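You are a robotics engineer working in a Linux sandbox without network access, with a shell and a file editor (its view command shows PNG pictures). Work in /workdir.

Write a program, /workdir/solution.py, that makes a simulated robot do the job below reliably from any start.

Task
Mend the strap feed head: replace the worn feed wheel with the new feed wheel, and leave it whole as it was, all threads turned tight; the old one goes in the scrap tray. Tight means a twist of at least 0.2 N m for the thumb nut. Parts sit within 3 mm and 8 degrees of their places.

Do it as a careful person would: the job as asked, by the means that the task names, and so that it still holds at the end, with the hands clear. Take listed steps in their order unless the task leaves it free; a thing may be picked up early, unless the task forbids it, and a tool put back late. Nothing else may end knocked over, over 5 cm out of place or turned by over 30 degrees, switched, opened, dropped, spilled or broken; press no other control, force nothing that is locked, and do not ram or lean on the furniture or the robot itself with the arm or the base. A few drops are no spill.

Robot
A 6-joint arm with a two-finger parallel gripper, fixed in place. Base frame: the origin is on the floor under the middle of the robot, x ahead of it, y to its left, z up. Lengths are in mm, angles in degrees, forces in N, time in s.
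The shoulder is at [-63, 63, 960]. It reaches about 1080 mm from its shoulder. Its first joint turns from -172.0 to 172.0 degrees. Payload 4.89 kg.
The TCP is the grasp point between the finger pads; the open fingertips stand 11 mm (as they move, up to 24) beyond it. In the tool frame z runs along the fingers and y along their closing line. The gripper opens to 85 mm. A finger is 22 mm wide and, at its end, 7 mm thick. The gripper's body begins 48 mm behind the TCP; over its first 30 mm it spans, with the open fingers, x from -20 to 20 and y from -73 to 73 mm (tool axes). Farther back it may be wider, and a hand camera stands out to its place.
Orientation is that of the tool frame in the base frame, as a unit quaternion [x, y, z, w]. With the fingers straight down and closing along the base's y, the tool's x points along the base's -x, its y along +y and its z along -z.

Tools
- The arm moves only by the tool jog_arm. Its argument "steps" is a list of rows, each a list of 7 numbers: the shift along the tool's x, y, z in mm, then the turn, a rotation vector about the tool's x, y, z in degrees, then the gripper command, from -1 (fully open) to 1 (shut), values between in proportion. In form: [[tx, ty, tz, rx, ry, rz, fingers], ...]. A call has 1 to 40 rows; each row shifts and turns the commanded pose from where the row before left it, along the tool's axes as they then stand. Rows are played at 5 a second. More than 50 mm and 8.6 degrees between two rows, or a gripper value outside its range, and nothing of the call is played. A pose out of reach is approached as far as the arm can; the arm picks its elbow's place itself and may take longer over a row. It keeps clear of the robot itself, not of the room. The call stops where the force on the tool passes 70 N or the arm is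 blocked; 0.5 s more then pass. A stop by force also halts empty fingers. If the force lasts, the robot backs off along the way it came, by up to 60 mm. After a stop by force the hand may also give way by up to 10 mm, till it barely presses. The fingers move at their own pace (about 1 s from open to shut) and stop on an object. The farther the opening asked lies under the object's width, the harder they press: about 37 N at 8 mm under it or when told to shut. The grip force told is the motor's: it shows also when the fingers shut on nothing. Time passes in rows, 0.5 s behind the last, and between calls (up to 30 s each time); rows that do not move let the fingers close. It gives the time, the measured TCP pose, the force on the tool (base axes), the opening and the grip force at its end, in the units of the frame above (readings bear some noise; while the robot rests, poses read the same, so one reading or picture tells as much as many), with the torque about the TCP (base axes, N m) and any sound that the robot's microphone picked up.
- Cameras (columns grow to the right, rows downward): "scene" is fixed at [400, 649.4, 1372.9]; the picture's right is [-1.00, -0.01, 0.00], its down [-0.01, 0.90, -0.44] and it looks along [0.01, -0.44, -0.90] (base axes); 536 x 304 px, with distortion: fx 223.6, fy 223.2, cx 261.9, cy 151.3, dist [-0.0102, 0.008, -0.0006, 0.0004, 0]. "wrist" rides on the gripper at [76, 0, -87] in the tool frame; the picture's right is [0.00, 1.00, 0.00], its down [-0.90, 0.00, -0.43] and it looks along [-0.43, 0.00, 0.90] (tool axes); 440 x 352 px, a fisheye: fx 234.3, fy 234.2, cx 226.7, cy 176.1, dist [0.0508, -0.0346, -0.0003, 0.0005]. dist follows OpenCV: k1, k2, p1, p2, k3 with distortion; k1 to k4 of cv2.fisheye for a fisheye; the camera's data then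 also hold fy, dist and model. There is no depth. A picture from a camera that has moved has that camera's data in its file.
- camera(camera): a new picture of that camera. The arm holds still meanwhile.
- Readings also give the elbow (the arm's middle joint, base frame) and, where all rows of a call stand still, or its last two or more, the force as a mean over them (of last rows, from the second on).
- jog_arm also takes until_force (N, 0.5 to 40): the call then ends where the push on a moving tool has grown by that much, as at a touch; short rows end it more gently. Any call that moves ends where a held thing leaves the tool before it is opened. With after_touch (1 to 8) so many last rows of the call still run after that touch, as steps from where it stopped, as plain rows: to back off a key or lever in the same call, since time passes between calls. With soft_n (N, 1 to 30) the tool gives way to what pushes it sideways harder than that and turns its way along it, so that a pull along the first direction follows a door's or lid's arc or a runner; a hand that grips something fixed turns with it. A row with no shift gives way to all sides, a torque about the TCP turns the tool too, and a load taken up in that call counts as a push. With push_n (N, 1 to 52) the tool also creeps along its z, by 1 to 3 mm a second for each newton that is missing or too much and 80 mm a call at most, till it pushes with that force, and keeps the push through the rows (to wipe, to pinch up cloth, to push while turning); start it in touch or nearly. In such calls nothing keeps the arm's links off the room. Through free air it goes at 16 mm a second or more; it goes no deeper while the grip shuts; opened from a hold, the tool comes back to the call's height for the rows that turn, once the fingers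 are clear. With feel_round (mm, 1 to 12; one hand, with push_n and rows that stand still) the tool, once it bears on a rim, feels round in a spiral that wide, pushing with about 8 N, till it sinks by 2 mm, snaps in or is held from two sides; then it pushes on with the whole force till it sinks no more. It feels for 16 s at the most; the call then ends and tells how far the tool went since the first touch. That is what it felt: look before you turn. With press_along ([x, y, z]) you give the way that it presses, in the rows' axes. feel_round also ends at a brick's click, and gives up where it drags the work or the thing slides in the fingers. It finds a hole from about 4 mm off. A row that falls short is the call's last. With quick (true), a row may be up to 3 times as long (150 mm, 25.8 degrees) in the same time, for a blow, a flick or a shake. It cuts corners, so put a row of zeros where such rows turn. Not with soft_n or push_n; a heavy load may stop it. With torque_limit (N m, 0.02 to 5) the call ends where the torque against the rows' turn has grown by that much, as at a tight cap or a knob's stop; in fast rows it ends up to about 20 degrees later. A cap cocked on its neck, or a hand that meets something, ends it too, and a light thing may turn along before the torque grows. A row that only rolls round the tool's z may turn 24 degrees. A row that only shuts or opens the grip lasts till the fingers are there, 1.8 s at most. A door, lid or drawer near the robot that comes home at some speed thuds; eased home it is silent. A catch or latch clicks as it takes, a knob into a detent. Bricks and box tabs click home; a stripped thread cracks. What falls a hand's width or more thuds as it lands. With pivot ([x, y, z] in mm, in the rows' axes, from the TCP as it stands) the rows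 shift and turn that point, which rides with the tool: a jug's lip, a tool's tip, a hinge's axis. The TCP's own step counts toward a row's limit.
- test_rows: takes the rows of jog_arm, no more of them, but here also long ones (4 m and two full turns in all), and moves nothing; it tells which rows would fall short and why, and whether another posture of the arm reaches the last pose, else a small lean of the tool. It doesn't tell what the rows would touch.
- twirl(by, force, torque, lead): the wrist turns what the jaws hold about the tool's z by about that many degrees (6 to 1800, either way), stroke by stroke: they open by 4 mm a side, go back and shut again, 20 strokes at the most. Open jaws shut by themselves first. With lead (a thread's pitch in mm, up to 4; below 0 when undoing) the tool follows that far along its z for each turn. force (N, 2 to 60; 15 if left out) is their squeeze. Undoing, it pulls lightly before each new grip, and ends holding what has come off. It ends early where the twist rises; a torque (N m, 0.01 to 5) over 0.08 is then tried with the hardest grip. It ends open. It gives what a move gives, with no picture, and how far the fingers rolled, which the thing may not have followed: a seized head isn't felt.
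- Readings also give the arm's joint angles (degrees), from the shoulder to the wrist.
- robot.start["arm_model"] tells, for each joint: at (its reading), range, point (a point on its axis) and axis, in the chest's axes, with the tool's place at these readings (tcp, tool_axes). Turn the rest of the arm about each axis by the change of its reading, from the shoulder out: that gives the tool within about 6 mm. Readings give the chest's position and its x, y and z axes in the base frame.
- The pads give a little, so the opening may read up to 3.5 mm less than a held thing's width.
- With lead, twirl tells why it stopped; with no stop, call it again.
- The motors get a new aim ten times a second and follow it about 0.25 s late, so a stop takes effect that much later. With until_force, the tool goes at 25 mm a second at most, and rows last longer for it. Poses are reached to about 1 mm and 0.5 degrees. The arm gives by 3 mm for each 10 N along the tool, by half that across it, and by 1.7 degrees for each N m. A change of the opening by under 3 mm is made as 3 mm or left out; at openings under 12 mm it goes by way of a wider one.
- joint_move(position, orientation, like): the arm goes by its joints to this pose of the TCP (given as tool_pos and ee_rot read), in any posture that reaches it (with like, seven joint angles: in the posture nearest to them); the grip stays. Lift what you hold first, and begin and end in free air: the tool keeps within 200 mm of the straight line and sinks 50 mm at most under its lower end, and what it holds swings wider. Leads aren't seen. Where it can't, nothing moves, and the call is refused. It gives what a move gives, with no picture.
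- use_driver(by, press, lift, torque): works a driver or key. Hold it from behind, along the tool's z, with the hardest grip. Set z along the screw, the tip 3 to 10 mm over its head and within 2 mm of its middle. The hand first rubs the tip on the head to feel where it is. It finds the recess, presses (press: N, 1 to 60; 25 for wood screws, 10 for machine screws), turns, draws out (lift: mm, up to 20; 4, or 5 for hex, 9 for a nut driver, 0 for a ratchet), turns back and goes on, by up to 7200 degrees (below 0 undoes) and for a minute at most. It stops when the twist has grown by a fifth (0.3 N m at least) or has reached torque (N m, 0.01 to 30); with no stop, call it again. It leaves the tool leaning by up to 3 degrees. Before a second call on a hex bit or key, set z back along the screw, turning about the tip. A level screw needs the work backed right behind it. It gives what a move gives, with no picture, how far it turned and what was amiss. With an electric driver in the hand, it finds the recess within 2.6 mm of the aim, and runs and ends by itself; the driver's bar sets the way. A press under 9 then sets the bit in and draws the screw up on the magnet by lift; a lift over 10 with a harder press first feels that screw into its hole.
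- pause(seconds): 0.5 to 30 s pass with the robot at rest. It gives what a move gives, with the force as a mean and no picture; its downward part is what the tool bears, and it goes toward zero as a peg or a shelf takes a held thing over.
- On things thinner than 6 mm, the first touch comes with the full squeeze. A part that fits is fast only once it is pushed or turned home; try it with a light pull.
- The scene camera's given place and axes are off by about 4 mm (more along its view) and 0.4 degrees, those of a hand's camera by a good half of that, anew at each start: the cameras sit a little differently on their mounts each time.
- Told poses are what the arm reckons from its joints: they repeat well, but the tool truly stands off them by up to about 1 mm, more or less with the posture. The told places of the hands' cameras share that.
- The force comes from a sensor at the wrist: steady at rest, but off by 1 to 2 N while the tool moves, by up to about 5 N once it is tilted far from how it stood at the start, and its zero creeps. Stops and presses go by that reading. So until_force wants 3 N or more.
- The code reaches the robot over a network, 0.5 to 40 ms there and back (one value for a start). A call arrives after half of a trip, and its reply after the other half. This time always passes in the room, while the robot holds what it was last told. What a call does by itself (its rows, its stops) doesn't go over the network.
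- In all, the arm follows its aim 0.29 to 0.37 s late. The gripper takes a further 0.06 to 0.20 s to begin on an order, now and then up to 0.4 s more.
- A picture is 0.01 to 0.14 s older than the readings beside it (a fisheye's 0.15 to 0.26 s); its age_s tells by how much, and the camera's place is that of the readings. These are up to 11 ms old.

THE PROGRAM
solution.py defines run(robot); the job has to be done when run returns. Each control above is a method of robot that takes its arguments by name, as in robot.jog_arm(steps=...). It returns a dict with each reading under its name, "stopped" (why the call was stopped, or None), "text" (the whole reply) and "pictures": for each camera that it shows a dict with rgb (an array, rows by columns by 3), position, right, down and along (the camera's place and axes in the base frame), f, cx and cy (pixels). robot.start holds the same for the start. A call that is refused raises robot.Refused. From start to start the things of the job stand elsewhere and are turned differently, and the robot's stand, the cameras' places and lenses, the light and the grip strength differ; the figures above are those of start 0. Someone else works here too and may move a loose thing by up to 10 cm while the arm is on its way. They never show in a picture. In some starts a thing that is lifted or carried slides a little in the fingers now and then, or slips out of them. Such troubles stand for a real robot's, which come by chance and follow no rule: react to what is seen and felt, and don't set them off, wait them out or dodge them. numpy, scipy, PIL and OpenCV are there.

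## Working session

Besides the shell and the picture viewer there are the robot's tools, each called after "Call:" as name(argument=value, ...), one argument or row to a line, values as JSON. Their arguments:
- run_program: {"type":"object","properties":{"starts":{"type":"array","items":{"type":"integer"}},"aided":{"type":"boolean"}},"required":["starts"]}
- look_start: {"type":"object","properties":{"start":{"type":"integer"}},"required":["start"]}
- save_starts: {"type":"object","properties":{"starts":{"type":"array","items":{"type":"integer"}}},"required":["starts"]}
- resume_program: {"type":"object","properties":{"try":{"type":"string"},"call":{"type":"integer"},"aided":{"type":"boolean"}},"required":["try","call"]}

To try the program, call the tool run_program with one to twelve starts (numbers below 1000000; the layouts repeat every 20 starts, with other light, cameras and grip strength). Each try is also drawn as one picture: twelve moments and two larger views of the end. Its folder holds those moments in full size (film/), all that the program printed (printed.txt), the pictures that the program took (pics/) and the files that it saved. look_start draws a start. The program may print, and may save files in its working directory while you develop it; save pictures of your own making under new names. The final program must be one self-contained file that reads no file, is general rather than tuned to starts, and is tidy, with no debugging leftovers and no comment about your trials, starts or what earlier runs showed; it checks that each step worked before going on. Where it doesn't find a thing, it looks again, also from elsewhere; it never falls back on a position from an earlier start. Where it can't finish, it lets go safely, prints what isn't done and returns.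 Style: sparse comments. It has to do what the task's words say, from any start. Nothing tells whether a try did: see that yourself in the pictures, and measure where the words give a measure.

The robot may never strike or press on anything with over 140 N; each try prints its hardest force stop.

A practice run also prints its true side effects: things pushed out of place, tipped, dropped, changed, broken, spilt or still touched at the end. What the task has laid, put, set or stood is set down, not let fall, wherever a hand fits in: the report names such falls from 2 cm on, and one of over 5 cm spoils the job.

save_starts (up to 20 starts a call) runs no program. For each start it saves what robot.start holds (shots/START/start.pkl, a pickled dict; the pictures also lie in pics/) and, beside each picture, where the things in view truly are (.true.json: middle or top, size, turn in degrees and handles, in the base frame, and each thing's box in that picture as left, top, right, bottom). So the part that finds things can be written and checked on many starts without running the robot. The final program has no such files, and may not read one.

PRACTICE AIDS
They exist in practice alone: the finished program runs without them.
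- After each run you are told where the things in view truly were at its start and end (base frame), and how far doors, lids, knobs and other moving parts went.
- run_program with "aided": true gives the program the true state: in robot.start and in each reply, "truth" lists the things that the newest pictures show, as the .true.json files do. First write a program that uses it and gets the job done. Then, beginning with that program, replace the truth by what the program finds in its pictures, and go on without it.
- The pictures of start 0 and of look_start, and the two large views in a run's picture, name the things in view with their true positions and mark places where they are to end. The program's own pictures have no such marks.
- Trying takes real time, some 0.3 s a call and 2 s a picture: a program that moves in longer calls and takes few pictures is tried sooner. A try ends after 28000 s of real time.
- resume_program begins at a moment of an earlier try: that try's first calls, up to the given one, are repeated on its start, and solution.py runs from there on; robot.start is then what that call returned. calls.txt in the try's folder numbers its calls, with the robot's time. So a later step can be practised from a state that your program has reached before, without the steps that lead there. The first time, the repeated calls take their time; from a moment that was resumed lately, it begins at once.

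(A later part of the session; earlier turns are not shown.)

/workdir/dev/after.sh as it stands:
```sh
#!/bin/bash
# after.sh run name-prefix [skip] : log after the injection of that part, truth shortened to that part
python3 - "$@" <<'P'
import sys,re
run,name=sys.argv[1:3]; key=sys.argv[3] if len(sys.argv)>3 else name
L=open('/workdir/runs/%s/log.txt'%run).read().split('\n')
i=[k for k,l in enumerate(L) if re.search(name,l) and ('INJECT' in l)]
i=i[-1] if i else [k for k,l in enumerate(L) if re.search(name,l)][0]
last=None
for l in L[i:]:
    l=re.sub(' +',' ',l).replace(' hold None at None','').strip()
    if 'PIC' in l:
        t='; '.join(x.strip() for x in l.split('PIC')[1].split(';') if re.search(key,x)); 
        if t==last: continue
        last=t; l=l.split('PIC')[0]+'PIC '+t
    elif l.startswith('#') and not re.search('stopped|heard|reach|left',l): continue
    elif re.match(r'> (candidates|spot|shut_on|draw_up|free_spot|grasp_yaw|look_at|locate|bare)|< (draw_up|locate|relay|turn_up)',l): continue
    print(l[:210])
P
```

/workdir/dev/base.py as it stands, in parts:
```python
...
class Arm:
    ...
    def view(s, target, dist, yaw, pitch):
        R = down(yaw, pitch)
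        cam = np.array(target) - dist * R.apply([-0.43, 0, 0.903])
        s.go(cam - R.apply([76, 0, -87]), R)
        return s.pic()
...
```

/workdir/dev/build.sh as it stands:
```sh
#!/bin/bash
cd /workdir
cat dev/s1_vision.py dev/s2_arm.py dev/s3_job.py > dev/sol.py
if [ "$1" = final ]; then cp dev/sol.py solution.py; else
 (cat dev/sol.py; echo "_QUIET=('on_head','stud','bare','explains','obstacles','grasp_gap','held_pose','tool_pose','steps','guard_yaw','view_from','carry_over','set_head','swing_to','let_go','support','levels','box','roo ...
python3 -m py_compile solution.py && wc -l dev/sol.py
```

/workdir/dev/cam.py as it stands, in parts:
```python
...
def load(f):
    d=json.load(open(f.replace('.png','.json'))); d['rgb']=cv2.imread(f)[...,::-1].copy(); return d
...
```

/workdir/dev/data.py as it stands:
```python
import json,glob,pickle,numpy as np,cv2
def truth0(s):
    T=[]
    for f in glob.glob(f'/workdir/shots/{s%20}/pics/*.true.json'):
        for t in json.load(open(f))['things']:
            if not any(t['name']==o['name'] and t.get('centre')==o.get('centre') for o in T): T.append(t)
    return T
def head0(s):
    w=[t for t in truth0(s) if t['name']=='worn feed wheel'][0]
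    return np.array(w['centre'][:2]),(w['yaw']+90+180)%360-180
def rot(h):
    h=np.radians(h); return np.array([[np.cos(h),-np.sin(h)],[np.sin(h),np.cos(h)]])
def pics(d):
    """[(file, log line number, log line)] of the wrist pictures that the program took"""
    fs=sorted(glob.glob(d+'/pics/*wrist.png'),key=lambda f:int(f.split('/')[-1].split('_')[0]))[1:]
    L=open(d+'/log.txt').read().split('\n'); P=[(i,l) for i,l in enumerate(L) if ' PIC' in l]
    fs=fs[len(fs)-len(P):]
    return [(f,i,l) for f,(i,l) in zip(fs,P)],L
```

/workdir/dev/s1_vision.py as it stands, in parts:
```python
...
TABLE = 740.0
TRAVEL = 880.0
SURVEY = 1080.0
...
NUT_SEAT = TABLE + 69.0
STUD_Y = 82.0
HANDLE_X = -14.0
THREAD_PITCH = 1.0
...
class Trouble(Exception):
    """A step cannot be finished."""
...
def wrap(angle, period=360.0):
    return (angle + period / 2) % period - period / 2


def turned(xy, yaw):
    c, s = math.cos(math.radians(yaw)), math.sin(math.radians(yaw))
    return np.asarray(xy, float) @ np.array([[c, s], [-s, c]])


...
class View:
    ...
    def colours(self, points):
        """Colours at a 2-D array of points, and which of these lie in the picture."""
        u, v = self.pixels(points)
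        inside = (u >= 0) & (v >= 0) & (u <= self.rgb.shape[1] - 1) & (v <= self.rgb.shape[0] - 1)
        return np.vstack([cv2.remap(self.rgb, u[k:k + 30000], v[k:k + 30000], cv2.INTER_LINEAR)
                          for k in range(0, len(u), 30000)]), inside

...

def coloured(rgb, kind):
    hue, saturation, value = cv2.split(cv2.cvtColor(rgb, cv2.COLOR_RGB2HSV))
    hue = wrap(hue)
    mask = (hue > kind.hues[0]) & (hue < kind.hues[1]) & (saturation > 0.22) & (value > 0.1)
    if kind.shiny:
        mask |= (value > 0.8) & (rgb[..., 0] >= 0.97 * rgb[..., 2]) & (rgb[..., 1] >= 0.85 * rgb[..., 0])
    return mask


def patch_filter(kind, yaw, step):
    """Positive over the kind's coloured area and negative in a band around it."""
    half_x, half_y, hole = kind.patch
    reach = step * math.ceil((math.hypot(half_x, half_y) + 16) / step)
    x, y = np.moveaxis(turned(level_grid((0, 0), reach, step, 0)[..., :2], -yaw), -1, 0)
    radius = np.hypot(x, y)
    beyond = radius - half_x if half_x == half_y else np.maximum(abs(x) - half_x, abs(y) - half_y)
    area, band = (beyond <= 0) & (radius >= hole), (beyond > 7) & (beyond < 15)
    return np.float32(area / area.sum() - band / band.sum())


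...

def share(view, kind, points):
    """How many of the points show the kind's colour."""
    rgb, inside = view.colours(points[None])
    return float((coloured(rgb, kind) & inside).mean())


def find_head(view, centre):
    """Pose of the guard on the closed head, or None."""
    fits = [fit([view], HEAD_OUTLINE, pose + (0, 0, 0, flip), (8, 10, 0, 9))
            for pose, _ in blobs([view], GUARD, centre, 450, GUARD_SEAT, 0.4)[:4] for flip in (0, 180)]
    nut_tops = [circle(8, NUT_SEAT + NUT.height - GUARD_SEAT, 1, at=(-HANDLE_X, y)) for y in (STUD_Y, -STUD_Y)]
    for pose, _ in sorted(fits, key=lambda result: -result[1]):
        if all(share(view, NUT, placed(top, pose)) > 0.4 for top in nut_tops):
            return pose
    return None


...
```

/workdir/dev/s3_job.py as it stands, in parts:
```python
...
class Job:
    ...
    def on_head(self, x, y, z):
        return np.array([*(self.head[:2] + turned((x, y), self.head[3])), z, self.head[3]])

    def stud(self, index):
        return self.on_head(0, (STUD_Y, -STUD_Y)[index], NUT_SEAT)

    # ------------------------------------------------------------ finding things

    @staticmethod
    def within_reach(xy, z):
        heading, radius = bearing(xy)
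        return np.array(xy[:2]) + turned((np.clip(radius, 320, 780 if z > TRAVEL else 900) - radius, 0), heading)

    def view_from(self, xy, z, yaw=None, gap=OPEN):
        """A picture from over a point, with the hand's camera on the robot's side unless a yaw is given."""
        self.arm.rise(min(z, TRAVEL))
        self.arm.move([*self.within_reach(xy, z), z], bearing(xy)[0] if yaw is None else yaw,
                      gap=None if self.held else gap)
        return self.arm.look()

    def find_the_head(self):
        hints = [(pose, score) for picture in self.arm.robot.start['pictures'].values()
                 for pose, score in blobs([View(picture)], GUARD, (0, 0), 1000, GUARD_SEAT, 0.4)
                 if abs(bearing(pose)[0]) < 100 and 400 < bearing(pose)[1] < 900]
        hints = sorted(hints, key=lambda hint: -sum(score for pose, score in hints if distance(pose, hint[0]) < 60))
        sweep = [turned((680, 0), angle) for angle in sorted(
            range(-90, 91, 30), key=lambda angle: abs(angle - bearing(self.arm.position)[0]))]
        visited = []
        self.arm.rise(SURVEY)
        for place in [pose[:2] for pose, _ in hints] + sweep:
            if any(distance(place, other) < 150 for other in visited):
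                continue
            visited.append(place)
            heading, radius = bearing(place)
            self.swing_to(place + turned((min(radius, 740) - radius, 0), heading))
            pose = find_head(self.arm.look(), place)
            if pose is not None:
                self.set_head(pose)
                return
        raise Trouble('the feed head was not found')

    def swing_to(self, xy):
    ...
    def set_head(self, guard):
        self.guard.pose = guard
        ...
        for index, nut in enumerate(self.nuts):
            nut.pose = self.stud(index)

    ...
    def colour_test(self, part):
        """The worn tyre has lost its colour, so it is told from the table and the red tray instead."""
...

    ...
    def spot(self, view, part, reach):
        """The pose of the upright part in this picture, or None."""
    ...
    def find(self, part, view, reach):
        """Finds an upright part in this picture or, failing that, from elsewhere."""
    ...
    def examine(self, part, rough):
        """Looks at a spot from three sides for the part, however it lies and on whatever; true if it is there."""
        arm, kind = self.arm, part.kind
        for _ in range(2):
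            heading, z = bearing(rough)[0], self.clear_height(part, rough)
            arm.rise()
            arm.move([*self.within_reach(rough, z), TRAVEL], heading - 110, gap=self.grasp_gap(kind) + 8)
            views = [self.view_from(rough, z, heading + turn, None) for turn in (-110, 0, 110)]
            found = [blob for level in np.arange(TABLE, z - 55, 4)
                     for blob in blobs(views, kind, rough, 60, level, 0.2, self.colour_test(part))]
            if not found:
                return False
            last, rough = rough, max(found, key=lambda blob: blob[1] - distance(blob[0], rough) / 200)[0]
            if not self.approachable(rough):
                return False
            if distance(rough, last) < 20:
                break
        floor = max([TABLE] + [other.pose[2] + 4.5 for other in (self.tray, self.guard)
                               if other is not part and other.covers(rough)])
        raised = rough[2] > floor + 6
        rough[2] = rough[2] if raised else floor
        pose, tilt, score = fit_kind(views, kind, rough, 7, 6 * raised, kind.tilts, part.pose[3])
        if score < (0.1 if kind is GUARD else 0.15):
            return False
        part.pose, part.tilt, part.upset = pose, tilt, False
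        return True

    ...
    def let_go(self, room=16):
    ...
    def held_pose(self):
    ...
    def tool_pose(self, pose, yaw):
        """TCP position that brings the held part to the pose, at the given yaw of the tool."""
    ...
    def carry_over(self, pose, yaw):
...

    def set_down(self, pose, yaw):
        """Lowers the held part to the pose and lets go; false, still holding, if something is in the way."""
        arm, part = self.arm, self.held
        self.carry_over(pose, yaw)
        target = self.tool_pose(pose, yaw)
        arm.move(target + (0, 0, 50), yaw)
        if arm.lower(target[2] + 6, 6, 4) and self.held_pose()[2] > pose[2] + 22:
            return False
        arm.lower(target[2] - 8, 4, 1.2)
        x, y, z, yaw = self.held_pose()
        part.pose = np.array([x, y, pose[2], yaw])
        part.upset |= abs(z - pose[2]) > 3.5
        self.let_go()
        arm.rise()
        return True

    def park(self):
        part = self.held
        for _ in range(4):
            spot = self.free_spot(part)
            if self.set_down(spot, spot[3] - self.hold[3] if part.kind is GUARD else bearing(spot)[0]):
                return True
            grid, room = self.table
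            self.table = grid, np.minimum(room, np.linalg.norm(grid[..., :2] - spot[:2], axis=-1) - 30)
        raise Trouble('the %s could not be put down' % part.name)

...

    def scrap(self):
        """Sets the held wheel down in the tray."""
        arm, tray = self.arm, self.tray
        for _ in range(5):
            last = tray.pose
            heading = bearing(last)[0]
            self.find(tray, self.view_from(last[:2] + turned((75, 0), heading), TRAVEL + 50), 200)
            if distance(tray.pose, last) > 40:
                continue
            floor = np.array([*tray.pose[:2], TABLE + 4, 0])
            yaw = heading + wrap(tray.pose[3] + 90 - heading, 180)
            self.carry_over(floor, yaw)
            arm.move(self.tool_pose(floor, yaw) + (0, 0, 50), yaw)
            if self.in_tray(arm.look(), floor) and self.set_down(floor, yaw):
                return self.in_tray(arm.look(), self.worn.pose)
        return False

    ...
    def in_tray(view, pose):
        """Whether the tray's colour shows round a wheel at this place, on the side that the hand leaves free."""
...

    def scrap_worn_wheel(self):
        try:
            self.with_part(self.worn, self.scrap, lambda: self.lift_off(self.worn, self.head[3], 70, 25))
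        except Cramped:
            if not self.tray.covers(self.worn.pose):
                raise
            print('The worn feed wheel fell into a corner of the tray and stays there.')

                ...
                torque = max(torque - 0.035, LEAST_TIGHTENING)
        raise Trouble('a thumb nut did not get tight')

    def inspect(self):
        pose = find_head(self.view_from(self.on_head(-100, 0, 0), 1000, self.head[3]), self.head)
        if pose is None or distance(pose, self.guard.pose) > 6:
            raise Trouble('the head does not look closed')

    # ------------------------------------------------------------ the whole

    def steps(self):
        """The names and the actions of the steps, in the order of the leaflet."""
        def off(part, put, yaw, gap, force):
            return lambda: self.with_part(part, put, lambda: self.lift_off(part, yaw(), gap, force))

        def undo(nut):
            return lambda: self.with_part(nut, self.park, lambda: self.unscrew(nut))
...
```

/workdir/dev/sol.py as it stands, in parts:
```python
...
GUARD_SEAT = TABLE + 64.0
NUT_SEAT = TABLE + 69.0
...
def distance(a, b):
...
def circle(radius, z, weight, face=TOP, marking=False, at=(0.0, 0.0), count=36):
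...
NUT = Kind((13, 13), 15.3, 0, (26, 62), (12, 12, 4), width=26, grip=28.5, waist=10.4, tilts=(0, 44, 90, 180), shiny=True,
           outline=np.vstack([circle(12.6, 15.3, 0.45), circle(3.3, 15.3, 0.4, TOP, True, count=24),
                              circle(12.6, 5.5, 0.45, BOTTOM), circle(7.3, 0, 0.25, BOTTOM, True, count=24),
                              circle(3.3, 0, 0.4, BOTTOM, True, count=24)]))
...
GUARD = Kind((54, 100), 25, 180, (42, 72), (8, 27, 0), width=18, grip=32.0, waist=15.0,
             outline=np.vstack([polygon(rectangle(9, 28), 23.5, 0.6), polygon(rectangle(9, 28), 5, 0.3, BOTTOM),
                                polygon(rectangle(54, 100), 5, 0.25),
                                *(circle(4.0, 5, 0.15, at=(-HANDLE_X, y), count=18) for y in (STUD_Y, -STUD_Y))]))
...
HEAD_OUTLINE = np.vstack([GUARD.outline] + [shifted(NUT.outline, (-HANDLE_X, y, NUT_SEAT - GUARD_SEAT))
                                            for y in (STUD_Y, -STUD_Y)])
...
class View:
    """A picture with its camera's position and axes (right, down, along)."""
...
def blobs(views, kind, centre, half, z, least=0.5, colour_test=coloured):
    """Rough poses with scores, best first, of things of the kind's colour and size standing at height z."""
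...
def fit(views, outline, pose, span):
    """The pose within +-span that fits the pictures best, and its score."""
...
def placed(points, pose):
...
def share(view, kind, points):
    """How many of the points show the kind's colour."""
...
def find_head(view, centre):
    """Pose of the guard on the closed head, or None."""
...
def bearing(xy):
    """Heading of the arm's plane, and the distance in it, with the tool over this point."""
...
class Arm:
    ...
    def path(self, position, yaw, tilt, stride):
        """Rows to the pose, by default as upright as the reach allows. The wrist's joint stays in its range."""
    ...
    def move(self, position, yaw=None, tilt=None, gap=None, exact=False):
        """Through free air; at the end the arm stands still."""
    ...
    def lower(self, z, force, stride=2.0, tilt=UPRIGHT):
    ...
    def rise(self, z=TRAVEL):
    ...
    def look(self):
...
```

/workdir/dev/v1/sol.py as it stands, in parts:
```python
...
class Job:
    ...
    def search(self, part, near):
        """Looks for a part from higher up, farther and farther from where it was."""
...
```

```bash
cd /workdir; dev/after.sh 024_start55 worn | head -32;  echo ----; dev/after.sh 024_start43 worn | head -22; echo; tail -n 8 runs/024_start55/log.txt | cut -c1-300
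```

```text
INJECT worn feed wheel 0.92 [ 64.34 -300.05]
> pick_up <worn feed wheel [693.3 -50.4 740. -16.84] t0 upset>
#150 PIC worn fe [637.0, -36.0, 754.0] y-55.0 t180
< candidates ([631. -30.77 740. 96. ] 0.81)
fit_kind 1 ([634.36 -21.32 740. 111.83] 0 0.20)
< spot [634.36 -21.32 740. 111.83]
< candidates ([637.7 -38.5 740. 0. ] 0.97) ([ 794.3 -454.3 740. 0. ] 0.31)
> examine <worn feed wheel [693.3 -50.4 740. -16.84] t0 upset> [637.7 -38.5 740. 0. ]
fit_kind 3 ([637.1 -37.02 744.5 -25.5 ] 0 0.37)
< examine True
< grasp_yaw -17.07
> grip_upright <worn feed wheel [637.1 -37.02 744.5 -25.5 ] t0> -17.07
> reach_down <worn feed wheel [637.1 -37.02 744.5 -25.5 ] t0> [637.1 -37.02 806.5 ] -17.07 None
< reach_down True
< candidates ([643. -39.22 744.5 0. ] 0.81)
fit_kind 1 ([636.48 -36.92 744.5 -24. ] 0 0.48)
< spot [636.48 -36.92 744.5 -24. ]
< shut_on True hold [ 0. 0. -24. -8.39] at [636.3 -36.9 744.8 -24.13]
< look_at_held 0.38 hold [ -0.38 0.1 -24. -9.64] at [635.97 -36.7 744.8 -25.38]
< grip_upright True hold [ -0.38 0.1 -24. -9.64] at [635.97 -36.7 744.8 -25.38]
< pick_up None hold [ -0.38 0.1 -24. -9.64] at [635.77 -36.7 759.7 -25.38]
> scrap
#170 PIC worn fe [707.0, -41.0, 915.0] y-55.0 t180
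> find <scrap tray [634.36 -21.32 740. 111.83] t0> <view> 200
< candidates ([632.36 -23.32 740. 120. ] 0.92) hold [ -0.38 0.1 -24. -9.64] at [705.67 -41.4 905.7 -25.38]
fit_kind 1 ([631.08 -24.38 740. 119.58] 0 0.37)
< spot [631.08 -24.38 740. 119.58] hold [ -0.38 0.1 -24. -9.64] at [705.67 -41.4 905.7 -25.38]
< find None hold [ -0.38 0.1 -24. -9.64] at [705.67 -41.4 905.7 -25.38]
#173 PIC worn fe [632.0, -23.0, 803.0] y-10.0 t180
> in_tray <view> [631.08 -24.38 744. 0. ]
< in_tray True
> set_down [631.08 -24.38 744. 0. ] 29.58
----
INJECT worn feed wheel 0.66 [ 60. -282.66]
> pick_up <worn feed wheel [ 688.6 -132.5 740. -24.09] t0 upset>
#153 PIC worn fe [605.0, -149.0, 754.0] y-81.0 t0
< candidates ([ 631.26 -111.08 740. 96. ] 0.71)
fit_kind 1 ([ 627.48 -111.92 740. 97.67] 0 0.41)
< spot [ 627.48 -111.92 740. 97.67]
< candidates ([ 606. -150.3 740. 0. ] 0.93) ([ 387.3 -320.4 740. 0. ] 0.28)
> examine <worn feed wheel [ 688.6 -132.5 740. -24.09] t0 upset> [ 606. -150.3 740. 0. ]
fit_kind 3 ([ 605.6 -148.7 744.5 9.75] 0 0.35)
< examine True
< grasp_yaw -28.95
> relay_grip <worn feed wheel [ 605.6 -148.7 744.5 9.75] t0>
< scrap_worn_wheel None
> with_part <new feed wheel [452.67 345.9 740. -24.38] t0> <f>
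> pick_up <new feed wheel [452.67 345.9 740. -24.38] t0>
< candidates ([458.57 349.1 740. 0. ] 1.00)
fit_kind 1 ([457.76 349.91 740. -27.5 ] 0 0.47)
< spot [457.76 349.91 740. -27.5 ]
< grasp_yaw 32.50
> grip_upright <new feed wheel [457.76 349.91 740. -27.5 ] t0> 32.50
> reach_down <new feed wheel [457.76 349.91 740. -27.5 ] t0> [457.76 349.91 802. ] 32.50 None
< reach_down True

  < fit_nut True hold None at None
 < with_part None hold None at None
 > inspect
  #419 t768 n6 dz-120.3 rz-23  p [529.4, 248.8, 1001.0] F [0.9, 0.3, -0.8] Mz 0.0 gap 85.1 0 j 13  
  #420 PIC feed wh [629.0, 250.0, 773.0] y-149.0 t0; guard [616.0, 249.0, 816.0] y-90.0 t0; thumb n [629.0, 332.0, 817.0] y35.0 t0; thumb n [629.0, 168.0, 817.0] y52.0 t0; worn fe [632.0, -23.0, 754.0] y-10.0 t180; scrap t [630.0, -24.0, 744.0] y-60.0 tNone; scrap t [630.0, -24.0, 757.0] y-60.0 t0; 
 > withdraw
 < withdraw None hold None at None
 END head [629.65 249.26 740.    -0.07] cam [ 0.84  0.17  1.3  -0.01 -0.4  -0.06]Traceback (most recent call last):
  File "<stdin>", line 15, in <module>
BrokenPipeError: [Errno 32] Broken pipe
```

```bash
cd /workdir; dev/after.sh 024_start44 thumb 'thumb n .(?!629.0, 68)' | head -75
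```

```text
INJECT thumb nut 0.65 [-12.59 155.76]
#60 t114 n1 dz0.0 rz0 p [616.3, 304.1, 881.1] F [0.5, 0.0, 0.8] Mz 0.0 gap 31.6 0 j 0 ['heard: thud']
> pick_up <thumb nut [616.3 304.1 740. 172.25] t0 upset>
#64 PIC thumb n [533.0, 341.0, 748.0] y-135.0 t180
< candidates ([532.3 340.1 740. 0. ] 0.94) ([688.3 4.1 740. 0. ] 0.58)
> examine <thumb nut [616.3 304.1 740. 172.25] t0 upset> [532.3 340.1 740. 0. ]
fit_kind 3 ([533.67 340.73 740. 0. ] 180 0.59)
< examine True
< grasp_yaw 22.45
> relay_grip <thumb nut [533.67 340.73 740. 0. ] t180>
> relay <thumb nut [533.67 340.73 740. 0. ] t180> <grip y22 l33 t80 a-6>
> reach_down <thumb nut [533.67 340.73 740. 0. ] t180 upset> [526.75 337.86 767.45] 22.45 [ 12.6 -30.5 0. ] 36
< reach_down True
< shut_on True hold [ 0. 0. -28.5 -22.46] at [527. 337.8 739.2 0.04]
< free_spot [530.75 340.1 740. -0.07] hold [ 0. 0. -28.5 -22.46] at [526.3 337.8 851.6 0.04]
#82 t157 n22 dz21.9 rz0 {'until_force': 4} p [522.7, 359.9, 764.8] F [2.5, 0.1, -0.4] Mz -0.2 gap 25.6 37 j -63 stopped in row 19: the force on the tool changed by as much as was ask
#86 PIC thumb n [527.0, 344.0, 753.0] y21.0 t90
< candidates ([528.75 342.1 740. 0. ] 0.72) ([602.75 64.1 740. 0. ] 0.63) ([634.75 14.1 740. 0. ] 0.56)
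> examine <thumb nut [530.75 340.1 740. 90.05] t180 upset> [528.75 342.1 740. 0. ]
fit_kind 3 ([528.87 340.35 740. 288.75] 90 0.40)
< examine True
< grasp_yaw 22.60
> relay_grip <thumb nut [528.87 340.35 740. 288.75] t90>
> relay <thumb nut [528.87 340.35 740. 288.75] t90> <grip y469 l0 t47 a0>
> reach_down <thumb nut [528.87 340.35 740. 288.75] t90 upset> [528.87 340.35 770.4 ] 468.75 [0. 0. 0.] 36
< reach_down True
< shut_on True hold [ 0. 0. -28.5 179.99] at [528.9 340.8 742.1 288.79]
< free_spot [530.75 340.1 740. -0.07] hold [ 0. 0. -28.5 179.99] at [528.7 340.5 851.3 288.79]
#103 t194 n5 dz62.3 rz-0 p [525.9, 352.2, 789.0] F [1.6, -0.1, -0.6] Mz -0.11 gap 0.0 30 j -65 stopped in row 5: the held thing left the tool; the commanded pose is
#104 t196 n1 dz0.0 rz0 p [525.8, 352.2, 788.9] F [1.5, -0.1, -0.5] Mz -0.11 gap 46.0 0 j -65 ['heard: thud, thud, thud']
> pick_up <thumb nut [525.9 352.2 740. 292.57] t90 upset>
#107 PIC thumb n [-949.0, 2384.0, 13.0] y-26.0 t90
< candidates ([601.9 70.2 740. 0. ] 0.63) ([601.9 118.2 740. 0. ] 0.55)
> examine <thumb nut [525.9 352.2 740. 292.57] t90 upset> [601.9 70.2 740. 0. ]
#110 PIC thumb n [-992.0, 2408.0, 13.0] y150.0 t90
fit_kind 3 ([629.65 67.07 808.5 0. ] 0 0.48)
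< examine True
< grasp_yaw -6.79
> grip_upright <thumb nut [629.65 67.07 808.5 0. ] t0> -6.79
> reach_down <thumb nut [629.65 67.07 808.5 0. ] t0> [629.65 67.07 875. ] -6.79 None
< reach_down True
< candidates
< spot None
< grip_upright False
< candidates
< spot None
< candidates ([687.65 57.07 740. 0. ] 0.70) ([733.65 105.07 740. 0. ] 0.67)
> examine <thumb nut [629.65 67.07 808.5 0. ] t0> [687.65 57.07 740. 0. ]
fit_kind 3 ([720.61 105.6 751.38 93.75] 90 -0.29)
< examine False
> examine <thumb nut [629.65 67.07 808.5 0. ] t0> [733.65 105.07 740. 0. ]
fit_kind 3 ([750.19 102.78 763.75 72.5 ] 90 -0.13)
< examine False
< candidates ([677.65 57.07 740. 0. ] 0.71)
> examine <thumb nut [629.65 67.07 808.5 0. ] t0> [677.65 57.07 740. 0. ]
fit_kind 3 ([629.77 67.07 808.5 0. ] 0 0.46)
< examine True
< grasp_yaw 23.21
> grip_upright <thumb nut [629.77 67.07 808.5 0. ] t0> 23.21
> reach_down <thumb nut [629.77 67.07 808.5 0. ] t0> [629.77 67.07 875. ] 23.21 None
< reach_down True
< candidates
< spot None
< grip_upright False
< candidates ([687.77 59.07 740. 0. ] 0.71) ([739.77 105.07 740. 0. ] 0.66) ([885.77 441.07 740. 0. ] 0.40)
> examine <thumb nut [629.77 67.07 808.5 0. ] t0 upset> [687.77 59.07 740. 0. ]
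fit_kind 3 ([718. 105.45 752.5 92.81] 90 -0.28)
< examine False
> examine <thumb nut [629.77 67.07 808.5 0. ] t0 upset> [739.77 105.07 740. 0. ]
fit_kind 3 ([707.75 104.28 770. 81.25] 90 -0.38)
< examine False
< candidates ([677.77 59.07 740. 0. ] 0.71)
> examine <thumb nut [629.77 67.07 808.5 0. ] t0 upset> [677.77 59.07 740. 0. ]
fit_kind 3 ([629.52 67.2 808.5 0. ] 0 0.46)
< examine True
```

```bash
cd /workdir; cat > dev/slips.py <<'E'
import sys,glob,re; sys.path.insert(0,'/workdir/dev')
from data import *
for d in sorted(glob.glob('runs/0*')):
    try: L=open(d+'/log.txt').read().split('\n')
    except: continue
    h,y=head0(int(d.split('start')[1])); name=''
    for l in L:
        m=re.search(r'> (with_part|pick_up|lift_off|unscrew) <([a-z ]+)',l)
        if m: name=m.group(2)
        if 'left the tool' in l:
            p=np.array(eval(re.search(r'p (\[.*?\])',l).group(1))); print(d[5:],name,np.round((p[:2]-h)@rot(y)),p[2],re.search(r'n\d+ dz\S+ rz\S+',l).group(0),re.search(r'row \d+',l).group(0))
E
python3 dev/slips.py; python3 - <<'E'
import sys; sys.path.insert(0,'/workdir/dev')
from data import *
import cv2
P,L=pics('/workdir/runs/024_start55'); print(P[-1][0]); cv2.imwrite('/workdir/dev/a.png',cv2.resize(cv2.imread(P[-1][0]),None,fx=2,fy=2,interpolation=cv2.INTER_CUBIC))
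E
```

```text
015_start25 guard  [-166.    3.] 879.7 n5 dz-93.1 rz-0 row 5
015_start25 thumb nut  [-25. 192.] 880.1 n5 dz-96.5 rz0 row 5
015_start29 thumb nut  [-23. 194.] 879.9 n5 dz-96.5 rz0 row 5
019_start28 thumb nut  [-26. 196.] 870.6 n5 dz-96.5 rz-0 row 4
019_start29 shaft cap  [-61.  73.] 880.3 n10 dz0.1 rz27 row 5
019_start29 thumb nut  [-134. -162.] 877.1 n5 dz-96.5 rz-0 row 4
019_start41 thumb nut  [-69. 193.] 881.1 n12 dz0.5 rz155 row 12
023_start46 shaft cap  [-173.  161.] 816.2 n4 dz64.1 rz-0 row 4
024_start44 thumb nut  [-103.  202.] 789.0 n5 dz62.3 rz-0 row 5
024_start46 thumb nut  [-102.  189.] 881.6 n12 dz0.5 rz155 row 12
024_start46 guard  [-167.   11.] 879.7 n5 dz-93.0 rz0 row 5
024_start58 thumb nut  [-16. 146.] 879.5 n11 dz-0.0 rz-156 row 8
024_start58 thumb nut  [-30. 177.] 880.2 n5 dz-96.5 rz0 row 5
/workdir/runs/024_start55/pics/472_wrist.png
```

View /workdir/dev/a.png

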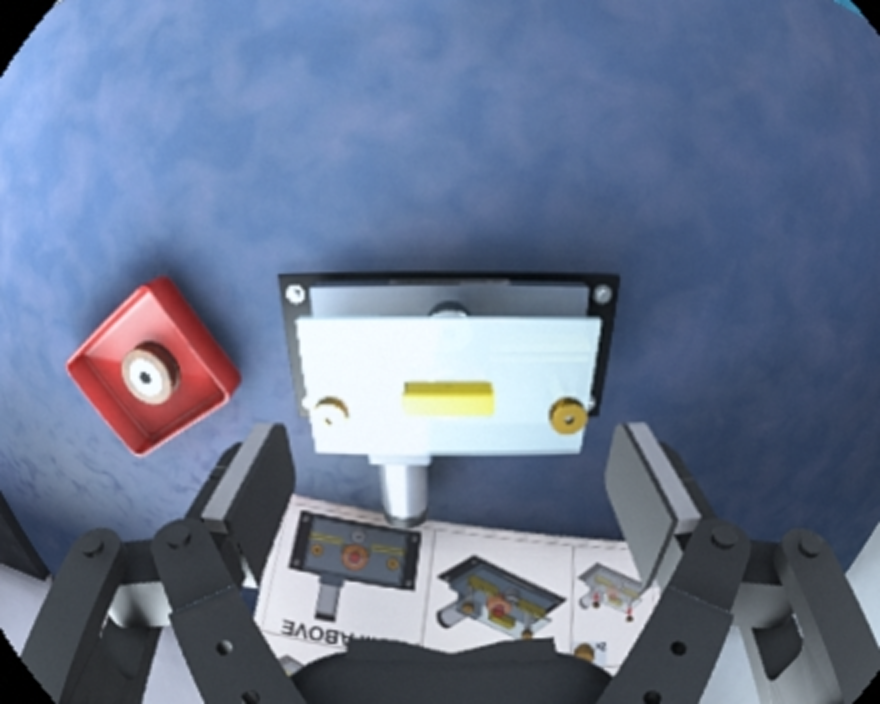

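```bash
cd /workdir; cat > dev/t12.py <<'E'
import sys,os; sys.path.insert(0,'/workdir/dev')
from data import *
from sol import *
np.set_printoptions(suppress=True,linewidth=200,precision=2)
def pic(f):
    j=json.load(open(f[:-3]+'json')); j['rgb']=cv2.imread(f)[...,::-1].copy(); return j
if __name__=='__main__':
  for d in sorted(glob.glob('runs/01[3-9]*')+glob.glob('runs/02*')):
    if not os.path.exists(d+'/log.txt'): continue
    P,L=pics(d); h,y=head0(int(d.split('start')[1]))
    sel=[P[0][0],P[1][0]] if not d.startswith(('runs/016','runs/017','runs/018','runs/020','runs/021')) else []
    if any('> inspect' in l for l in L): sel.append(P[-1][0])
    o=[]
    for f in sel:
        v=View(pic(f)); g=h+rot(y)@(-14,0)
        B=blobs([v],GUARD,g,450,GUARD_SEAT,0.2); m=[(k,s) for k,(p,s) in enumerate(B) if distance(p,g)<15]
        pose,sc=fit([v],HEAD_OUTLINE,np.array([*g,GUARD_SEAT,y]),(8,10,0,9)); p2,s2=fit([v],HEAD_OUTLINE,np.array([*g,GUARD_SEAT,y+180]),(8,10,0,9))
        sh=[share(v,NUT,placed(circle(8,NUT_SEAT+NUT.height-GUARD_SEAT,1,at=(14,yy)),pose)) for yy in (82,-82)]
        r=find_head(v,g)
        o.append('%s b%s f%.2f/%.2f s%.1f,%.1f'%('ok ' if r is not None and distance(r,g)<8 else 'BAD','%d:%.2f'%m[0] if m else '-',sc,s2,*sh))
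    print(d[5:],' | '.join(o))
E
python3 dev/t12.py
```

```text
014_start11 ok  b0:1.00 f1.11/0.62 s1.0,1.0 | ok  b1:0.97 f1.18/0.87 s1.0,1.0
014_start17 ok  b0:1.00 f0.83/0.47 s1.0,1.0 | ok  b0:1.00 f1.02/0.56 s1.0,1.0
014_start19 ok  b0:1.00 f0.88/0.50 s1.0,1.0 | ok  b0:0.92 f0.96/0.62 s1.0,1.0
014_start3 ok  b0:1.00 f0.93/0.59 s1.0,1.0 | ok  b0:1.00 f1.10/0.71 s1.0,1.0
015_start20 ok  b0:1.00 f1.22/0.47 s1.0,1.0 | ok  b0:1.00 f1.10/0.58 s1.0,1.0
015_start21 ok  b0:1.00 f0.87/0.58 s1.0,1.0 | ok  b0:0.97 f1.09/0.61 s1.0,1.0
015_start22 ok  b0:0.99 f1.00/0.59 s1.0,1.0 | ok  b0:0.95 f1.07/0.64 s1.0,1.0
015_start24 ok  b0:1.00 f0.83/0.70 s1.0,1.0 | ok  b0:0.96 f0.89/0.67 s1.0,1.0
015_start25 ok  b0:1.00 f0.73/0.34 s1.0,1.0 | ok  b1:0.95 f0.84/0.64 s1.0,1.0
015_start26 ok  b0:1.00 f1.13/0.61 s1.0,1.0 | ok  b0:0.99 f1.28/0.71 s1.0,1.0Traceback (most recent call last):
  File "/workdir/dev/t12.py", line 11, in <module>
    sel=[P[0][0],P[1][0]] if not d.startswith(('runs/016','runs/017','runs/018','runs/020','runs/021')) else []
         ~^^^
IndexError: list index out of range
```

```bash
cd /workdir; sed -i "s/    sel=\[P\[0\]/    if len(P)<2: continue\n    sel=[P[0]/" dev/t12.py; python3 dev/t12.py | tail -n 27
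```

```text
015_start32 ok  b0:1.00 f1.02/0.63 s1.0,1.0 | ok  b0:1.00 f1.24/0.74 s1.0,0.6
015_start33 ok  b0:1.00 f0.92/0.66 s1.0,1.0 | ok  b1:0.91 f1.03/0.73 s1.0,1.0
019_start27 ok  b0:1.00 f0.92/0.52 s1.0,1.0 | ok  b0:0.99 f1.00/0.70 s1.0,1.0 | ok  b0:0.99 f1.11/0.71 s1.0,1.0
019_start28 ok  b1:1.00 f0.96/0.68 s1.0,1.0 | ok  b0:1.00 f1.15/0.73 s1.0,1.0 | ok  b0:0.96 f1.30/0.63 s1.0,1.0
019_start29 ok  b0:0.99 f0.95/0.48 s1.0,1.0 | ok  b0:0.94 f1.23/0.70 s1.0,1.0 | ok  b0:0.97 f1.44/0.69 s1.0,1.0
019_start33 ok  b0:1.00 f0.92/0.65 s1.0,1.0 | ok  b1:0.91 f1.04/0.74 s1.0,1.0 | ok  b0:0.99 f1.19/0.53 s1.0,1.0
019_start37 ok  b0:1.00 f0.98/0.54 s1.0,1.0 | ok  b0:1.00 f1.06/0.65 s1.0,1.0 | ok  b0:1.00 f1.24/0.61 s1.0,1.0
019_start41 ok  b0:1.00 f0.95/0.59 s1.0,1.0 | ok  b0:1.00 f1.13/0.65 s1.0,1.0 | ok  b0:1.00 f1.20/0.58 s1.0,1.0
019_start45 ok  b0:1.00 f1.08/0.62 s1.0,1.0 | ok  b0:1.00 f1.25/0.68 s1.0,1.0 | ok  b0:1.00 f1.45/0.62 s1.0,1.0
019_start49 ok  b0:0.99 f0.94/0.59 s1.0,1.0 | ok  b0:0.99 f1.19/0.68 s1.0,1.0 | ok  b0:1.00 f1.36/0.68 s1.0,1.0
022_start42 ok  b0:1.00 f1.13/0.48 s1.0,1.0 | ok  b0:1.00 f1.05/0.57 s1.0,1.0 | ok  b0:1.00 f1.16/0.55 s1.0,1.0
022_start43 ok  b1:1.00 f0.97/0.61 s1.0,1.0 | ok  b0:0.95 f1.10/0.73 s1.0,1.0
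022_start44 ok  b0:1.00 f1.00/0.41 s1.0,1.0 | ok  b0:1.00 f1.11/0.60 s1.0,1.0
022_start46 ok  b0:1.00 f0.98/0.46 s1.0,1.0 | ok  b0:1.00 f0.93/0.51 s1.0,1.0
022_start50 ok  b0:1.00 f1.14/0.36 s1.0,1.0 | ok  b0:1.00 f0.88/0.36 s1.0,1.0 | ok  b0:1.00 f1.06/0.51 s1.0,1.0
023_start43 ok  b0:1.00 f0.97/0.62 s1.0,1.0 | ok  b0:0.95 f1.06/0.72 s1.0,1.0
023_start44 ok  b0:1.00 f0.98/0.41 s1.0,1.0 | ok  b0:1.00 f1.17/0.61 s1.0,1.0
023_start46 ok  b0:1.00 f0.99/0.46 s1.0,1.0 | ok  b0:1.00 f0.97/0.55 s1.0,1.0
023_start55 ok  b0:1.00 f1.07/0.63 s1.0,1.0 | BAD b0:0.98 f1.05/0.69 s1.0,0.3
023_start56 ok  b0:1.00 f0.89/0.51 s1.0,1.0 | ok  b0:1.00 f1.10/0.78 s1.0,0.4
023_start58 ok  b0:1.00 f0.96/0.58 s1.0,1.0 | ok  b1:0.99 f1.04/0.68 s1.0,1.0
024_start43 ok  b0:1.00 f0.98/0.60 s1.0,1.0 | ok  b0:0.95 f1.10/0.77 s1.0,1.0 | ok  b0:0.96 f1.15/0.61 s1.0,1.0
024_start44 ok  b0:1.00 f1.09/0.40 s1.0,1.0 | ok  b0:1.00 f1.23/0.59 s1.0,1.0
024_start46 ok  b0:1.00 f0.97/0.47 s1.0,1.0 | ok  b0:1.00 f0.96/0.55 s1.0,1.0 | ok  b0:0.99 f0.95/0.56 s1.0,1.0
024_start55 ok  b0:1.00 f1.06/0.60 s1.0,1.0 | ok  b0:0.99 f1.04/0.67 s1.0,0.4 | ok  b0:0.98 f1.15/0.38 s1.0,0.0
024_start56 ok  b0:1.00 f0.94/0.55 s1.0,1.0 | ok  b0:1.00 f1.02/0.76 s1.0,0.4 | BAD b0:1.00 f1.10/0.51 s1.0,0.0
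024_start58 ok  b0:1.00 f0.95/0.59 s1.0,1.0 | ok  b1:0.96 f0.99/0.68 s1.0,1.0 | ok  b0:1.00 f1.11/0.57 s1.0,1.0
```

```bash
cd /workdir; python3 - <<'E'
p='dev/s1_vision.py'; s=open(p).read()
old="""        mask |= (value > 0.8) & (rgb[..., 0] >= 0.97 * rgb[..., 2]) & (rgb[..., 1] >= 0.85 * rgb[..., 0])
"""
new="""        pale = (value > 0.8) & (rgb[..., 0] >= 0.97 * rgb[..., 2]) & (rgb[..., 1] >= 0.85 * rgb[..., 0])
        mask |= pale | (rgb.min(axis=-1) > 0.8)
"""
assert old in s; open(p,'w').write(s.replace(old,new))
E
dev/build.sh; cat > dev/t13.py <<'E'
import sys,os; sys.path.insert(0,'/workdir/dev')
from t12 import *
from multiprocessing import Pool
def one(d):
    P,L=pics(d); h,y=head0(int(d.split('start')[1])); out=[]
    if len(P)<2: return out
    for f in [P[0][0],P[1][0],sorted(glob.glob(d+'/pics/*wrist.png'))[0]]:
        try: v=View(pic(f))
        except Exception: continue
        g=h+rot(y)@(-14,0)
        for p,s in blobs([v],GUARD,g,450,GUARD_SEAT,0.4)[:6]:
            if distance(p,g)<15: continue
            for flip in (0,180):
                pose,sc=fit([v],HEAD_OUTLINE,p+(0,0,0,flip),(8,10,0,9))
                sh=[share(v,NUT,placed(circle(8,NUT_SEAT+NUT.height-GUARD_SEAT,1,at=(14,yy)),pose)) for yy in (82,-82)]
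                out.append((round(sc,2),round(min(sh),2),round(distance(pose,g)),f))
    return out
ds=[d for d in sorted(glob.glob('runs/01[459]*')+glob.glob('runs/02[2-9]*')) if os.path.exists(d+'/log.txt')]
R=sum(Pool(4).map(one,ds),[]); print(len(R))
print(*sorted([r for r in R if r[2]>15],reverse=True)[:8],sep='\n'); print(); print(*sorted([r for r in R if r[1]>0.4 and r[2]>15],reverse=True)[:8],sep='\n')
E
nproc; python3 dev/t13.py
```

```text
1276 dev/sol.py
2
1016
(1.11, 0.0, 291, 'runs/015_start20/pics/000_wrist.png')
(1.09, 0.0, 333, 'runs/015_start28/pics/005_wrist.png')
(1.04, 0.25, 23, 'runs/015_start20/pics/000_wrist.png')
(1.01, 0.0, 301, 'runs/015_start20/pics/000_wrist.png')
(0.99, 0.06, 219, 'runs/019_start37/pics/000_wrist.png')
(0.97, 0.25, 17, 'runs/015_start32/pics/000_wrist.png')
(0.97, 0.0, 360, 'runs/014_start3/pics/004_wrist.png')
(0.96, 0.19, 410, 'runs/015_start22/pics/005_wrist.png')

(0.8, 0.69, 17, 'runs/015_start24/pics/000_wrist.png')
(0.79, 0.42, 20, 'runs/019_start29/pics/000_wrist.png')
(0.79, 0.42, 20, 'runs/015_start29/pics/000_wrist.png')
(0.77, 0.44, 253, 'runs/019_start41/pics/006_wrist.png')
(0.76, 0.61, 380, 'runs/015_start22/pics/005_wrist.png')
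(0.74, 0.42, 383, 'runs/015_start29/pics/006_wrist.png')
(0.68, 0.75, 334, 'runs/015_start22/pics/005_wrist.png')
(0.68, 0.5, 411, 'runs/015_start28/pics/005_wrist.png')
```

```bash
cd /workdir; cat > dev/ed.py <<'E'
def sub(s,old,new):
    assert s.count(old)==1,(s.count(old),old)
    return s.replace(old,new)
def between(s,a,b,new):
    i=s.index(a); j=s.index(b,i)
    return s[:i]+new+s[j:]
E
python3 - <<'E'
import sys; sys.path.insert(0,'dev'); from ed import *
p='dev/s1_vision.py'; s=open(p).read()
s=between(s,'def coloured(','def patch_filter(','''def tinted(rgb, kind):
    hue, saturation, value = cv2.split(cv2.cvtColor(rgb, cv2.COLOR_RGB2HSV))
    return (wrap(hue) > kind.hues[0]) & (wrap(hue) < kind.hues[1]) & (saturation > 0.22) & (value > 0.1)


def coloured(rgb, kind):
    """Which pixels have the kind's colour or, on a shiny kind, may be its glare."""
    red, green, blue = np.moveaxis(rgb, -1, 0)
    pale = (np.maximum(red, green) > 0.8) & (red >= 0.97 * blue) & (green >= 0.85 * red)
    return tinted(rgb, kind) | (kind.shiny & (pale | (rgb.min(axis=-1) > 0.8)))


''')
s=sub(s,'''def share(view, kind, points):
    """How many of the points show the kind's colour."""
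    rgb, inside = view.colours(points[None])
    return float((coloured(rgb, kind) & inside).mean())
''','''def share(view, kind, points, colour_test=coloured):
    """How many of the points show the kind's colour."""
    rgb, inside = view.colours(points[None])
    return float((colour_test(rgb, kind) & inside).mean())
''')
s=sub(s,'''        if all(share(view, NUT, placed(top, pose)) > 0.4 for top in nut_tops):
''','''        tops = [placed(top, pose) for top in nut_tops]
        if all(share(view, NUT, top) > 0.6 for top in tops) and any(share(view, NUT, top, tinted) > 0.7 for top in tops):
''')
open(p,'w').write(s)

p='dev/s3_job.py'; s=open(p).read()
s=sub(s,'''            if pose is not None:
                self.set_head(pose)
                return
        raise Trouble('the feed head was not found')
''','''            if pose is not None and self.head_shows(pose, SURVEY, 15):
                return self.set_head(pose)
        raise Trouble('the feed head was not found')

    def head_shows(self, guard, z, tolerance):
        """Whether the closed head is seen with its guard at this pose, from in front or else from a side."""
        for offset in ((-125, 0), (-100, 120), (-100, -120)):
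            pose = find_head(self.view_from(guard[:2] + turned(offset, guard[3]), z, guard[3]), guard)
            if pose is not None and distance(pose, guard) < tolerance and abs(wrap(pose[3] - guard[3])) < 8:
                return True
        return False
''')
s=between(s,'    def inspect(','    # ------------------------------------------------------------ the whole','''    def inspect(self):
        if not self.head_shows(self.guard.pose, 1000, 6):
            raise Trouble('the head does not look closed')

''')
s=between(s,'    def set_down(','    def park(','''    def hover(self, pose, yaw):
        self.carry_over(pose, yaw)
        self.arm.move(self.tool_pose(pose, yaw) + (0, 0, 44), yaw)

    def set_down(self, ground):
        """Lowers the held part to the ground under it and lets go; false, still holding, if something is in the way."""
        arm, part = self.arm, self.held
        if arm.lower(ground + 6 - self.hold[2], 6, 4) and self.held_pose()[2] > ground + 22:
            return False
        arm.lower(ground - 8 - self.hold[2], 4, 1.2)
        x, y, z, yaw = self.held_pose()
        part.pose = np.array([x, y, ground, yaw])
        part.upset |= abs(z - ground) > 3.5
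        self.let_go()
        arm.rise()
        return True

''')
s=sub(s,'''            if self.set_down(spot, spot[3] - self.hold[3] if part.kind is GUARD else bearing(spot)[0]):
''','''            self.hover(spot, spot[3] - self.hold[3] if part.kind is GUARD else bearing(spot)[0])
            if self.set_down(TABLE):
''')
s=between(s,'    def scrap(self):','    @staticmethod\n    def in_tray(','''    def find_tray(self):
        """From beyond it, since the hand hides what lies under it."""
        beyond = self.tray.pose[:2] + turned((75, 0), bearing(self.tray.pose)[0])
        self.find(self.tray, self.view_from(beyond, TRAVEL + 50), 200)

    def scrap(self):
        """Sets the held wheel down in the tray."""
        for _ in range(5):
            floor, heading = self.tray.pose + (0, 0, TRAY_FLOOR, 0), bearing(self.tray.pose)[0]
            self.hover(floor, heading + wrap(floor[3] + 90 - heading, 180))
            if self.in_tray(self.arm.look(), floor) and self.set_down(floor[2]):
                return self.in_tray(self.arm.look(), self.worn.pose)
            self.find_tray()
        return False

''')
s=sub(s,'''    def scrap_worn_wheel(self):
        try:''','''    def scrap_worn_wheel(self):
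        self.find_tray()
        try:''')
s=sub(s,"other.pose[2] + 4.5 for other","other.pose[2] + TRAY_FLOOR + 0.5 for other") if False else s
open(p,'w').write(s)
p='dev/s1_vision.py'; s=open(p).read()
s=sub(s,'STUD_Y = 82.0\n','TRAY_FLOOR = 4.0\nSTUD_Y = 82.0\n'); open(p,'w').write(s)
p='dev/s3_job.py'; s=open(p).read()
s=sub(s,'''        if score < (0.1 if kind is GUARD else 0.15):
            return False
''','''        twins = [other for other in self.parts if other.kind is kind and other is not part]
        if score < (0.1 if kind is GUARD else 0.15) or any(distance(pose, twin.pose) < 12 for twin in twins):
            return False
''')
open(p,'w').write(s)
E
dev/build.sh; sed -i 's/sh=\[share(v,NUT,placed(circle(8,NUT_SEAT+NUT.height-GUARD_SEAT,1,at=(14,yy)),pose)) for yy in (82,-82)\]/T=[placed(circle(8,NUT_SEAT+NUT.height-GUARD_SEAT,1,at=(14,yy)),pose) for yy in (82,-82)]; sh=[share(v,NUT,t) for t in T]; ti=max(share(v,NUT,t,tinted) for t in T)/' dev/t13.py; sed -i 's/round(min(sh),2),/round(min(min(sh)-0.2,ti-0.3),2),/' dev/t13.py; python3 dev/t13.py | tail -n 8; python3 dev/t12.py | grep -E 'BAD|start5[56]'
```

```text
1288 dev/sol.py
(0.97, 0.05, 17, 'runs/015_start32/pics/000_wrist.png')
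(0.97, -0.3, 360, 'runs/014_start3/pics/004_wrist.png')
(0.96, -0.3, 410, 'runs/015_start22/pics/005_wrist.png')

(0.8, 0.49, 17, 'runs/015_start24/pics/000_wrist.png')
(0.68, 0.51, 334, 'runs/015_start22/pics/005_wrist.png')
(0.58, 0.7, 375, 'runs/019_start29/pics/003_wrist.png')
(0.16, 0.42, 339, 'runs/015_start22/pics/002_wrist.png')
023_start55 ok  b0:1.00 f1.07/0.63 s1.0,1.0 | ok  b0:0.98 f1.05/0.69 s1.0,1.0
023_start56 ok  b0:1.00 f0.89/0.51 s1.0,1.0 | ok  b0:1.00 f1.10/0.78 s1.0,1.0
024_start55 ok  b0:1.00 f1.06/0.60 s1.0,1.0 | ok  b0:0.99 f1.04/0.67 s1.0,1.0 | ok  b0:0.98 f1.15/0.38 s1.0,1.0
024_start56 ok  b0:1.00 f0.94/0.55 s1.0,1.0 | ok  b0:1.00 f1.02/0.76 s1.0,1.0 | ok  b0:1.00 f1.10/0.51 s1.0,1.0
```

```bash
cd /workdir; wc -l dev/s?_*.py dev/sol.py solution.py; grep -n 'def ' dev/s3_job.py | awk '{printf "%s ", $3}' | cut -c1-2500; echo; grep -c INJECT solution.py; python3 -m pyflakes dev/sol.py 2>&1 | head
```

```text
   347 dev/s1_vision.py
   166 dev/s2_arm.py
   775 dev/s3_job.py
  1288 dev/sol.py
  1343 solution.py
  3919 total
covers(self, taking(self): leaving(self, tool(self,  __init__(self, on_head(self, stud(self, within_reach(xy, view_from(self, find_the_head(self): head_shows(self, swing_to(self, set_head(self, survey(self): bare(self, measure_head(self): colour_test(self, candidates(self, approachable(self, spot(self, lookouts(self, find(self, examine(self, locate(self, box(self, obstacles(self, clear_height(self, room(self, free_spot(self, grasp_yaw(self, cost(yaw): grasp_gap(kind): shut_on(self, let_go(self, held_pose(self): look_at_held(self): tool_pose(self, carry_over(self, draw_up(self, pick_up(self, reach_down(self, grip_upright(self, relay_grip(self, relay(self, hover(self, set_down(self, park(self): with_part(self, grip_mounted(self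, comes_away(self): regrip_nut(self, unscrew(self, lift_off(self, guard_yaw(self): find_tray(self): scrap(self): in_tray(view, scrap_worn_wheel(self): line_up(self, tool_yaw(): sinks_to(self, feel_in(self, fit_wheel(self): fit_cap(self): fit_guard(self): leave_mounted(self, start_thread(self): fit_nut(self, screw_tight(self, inspect(self): steps(self): off(part, undo(nut): screw_on(nut, withdraw(self):  

0
python3.13: No module named pyflakes
```

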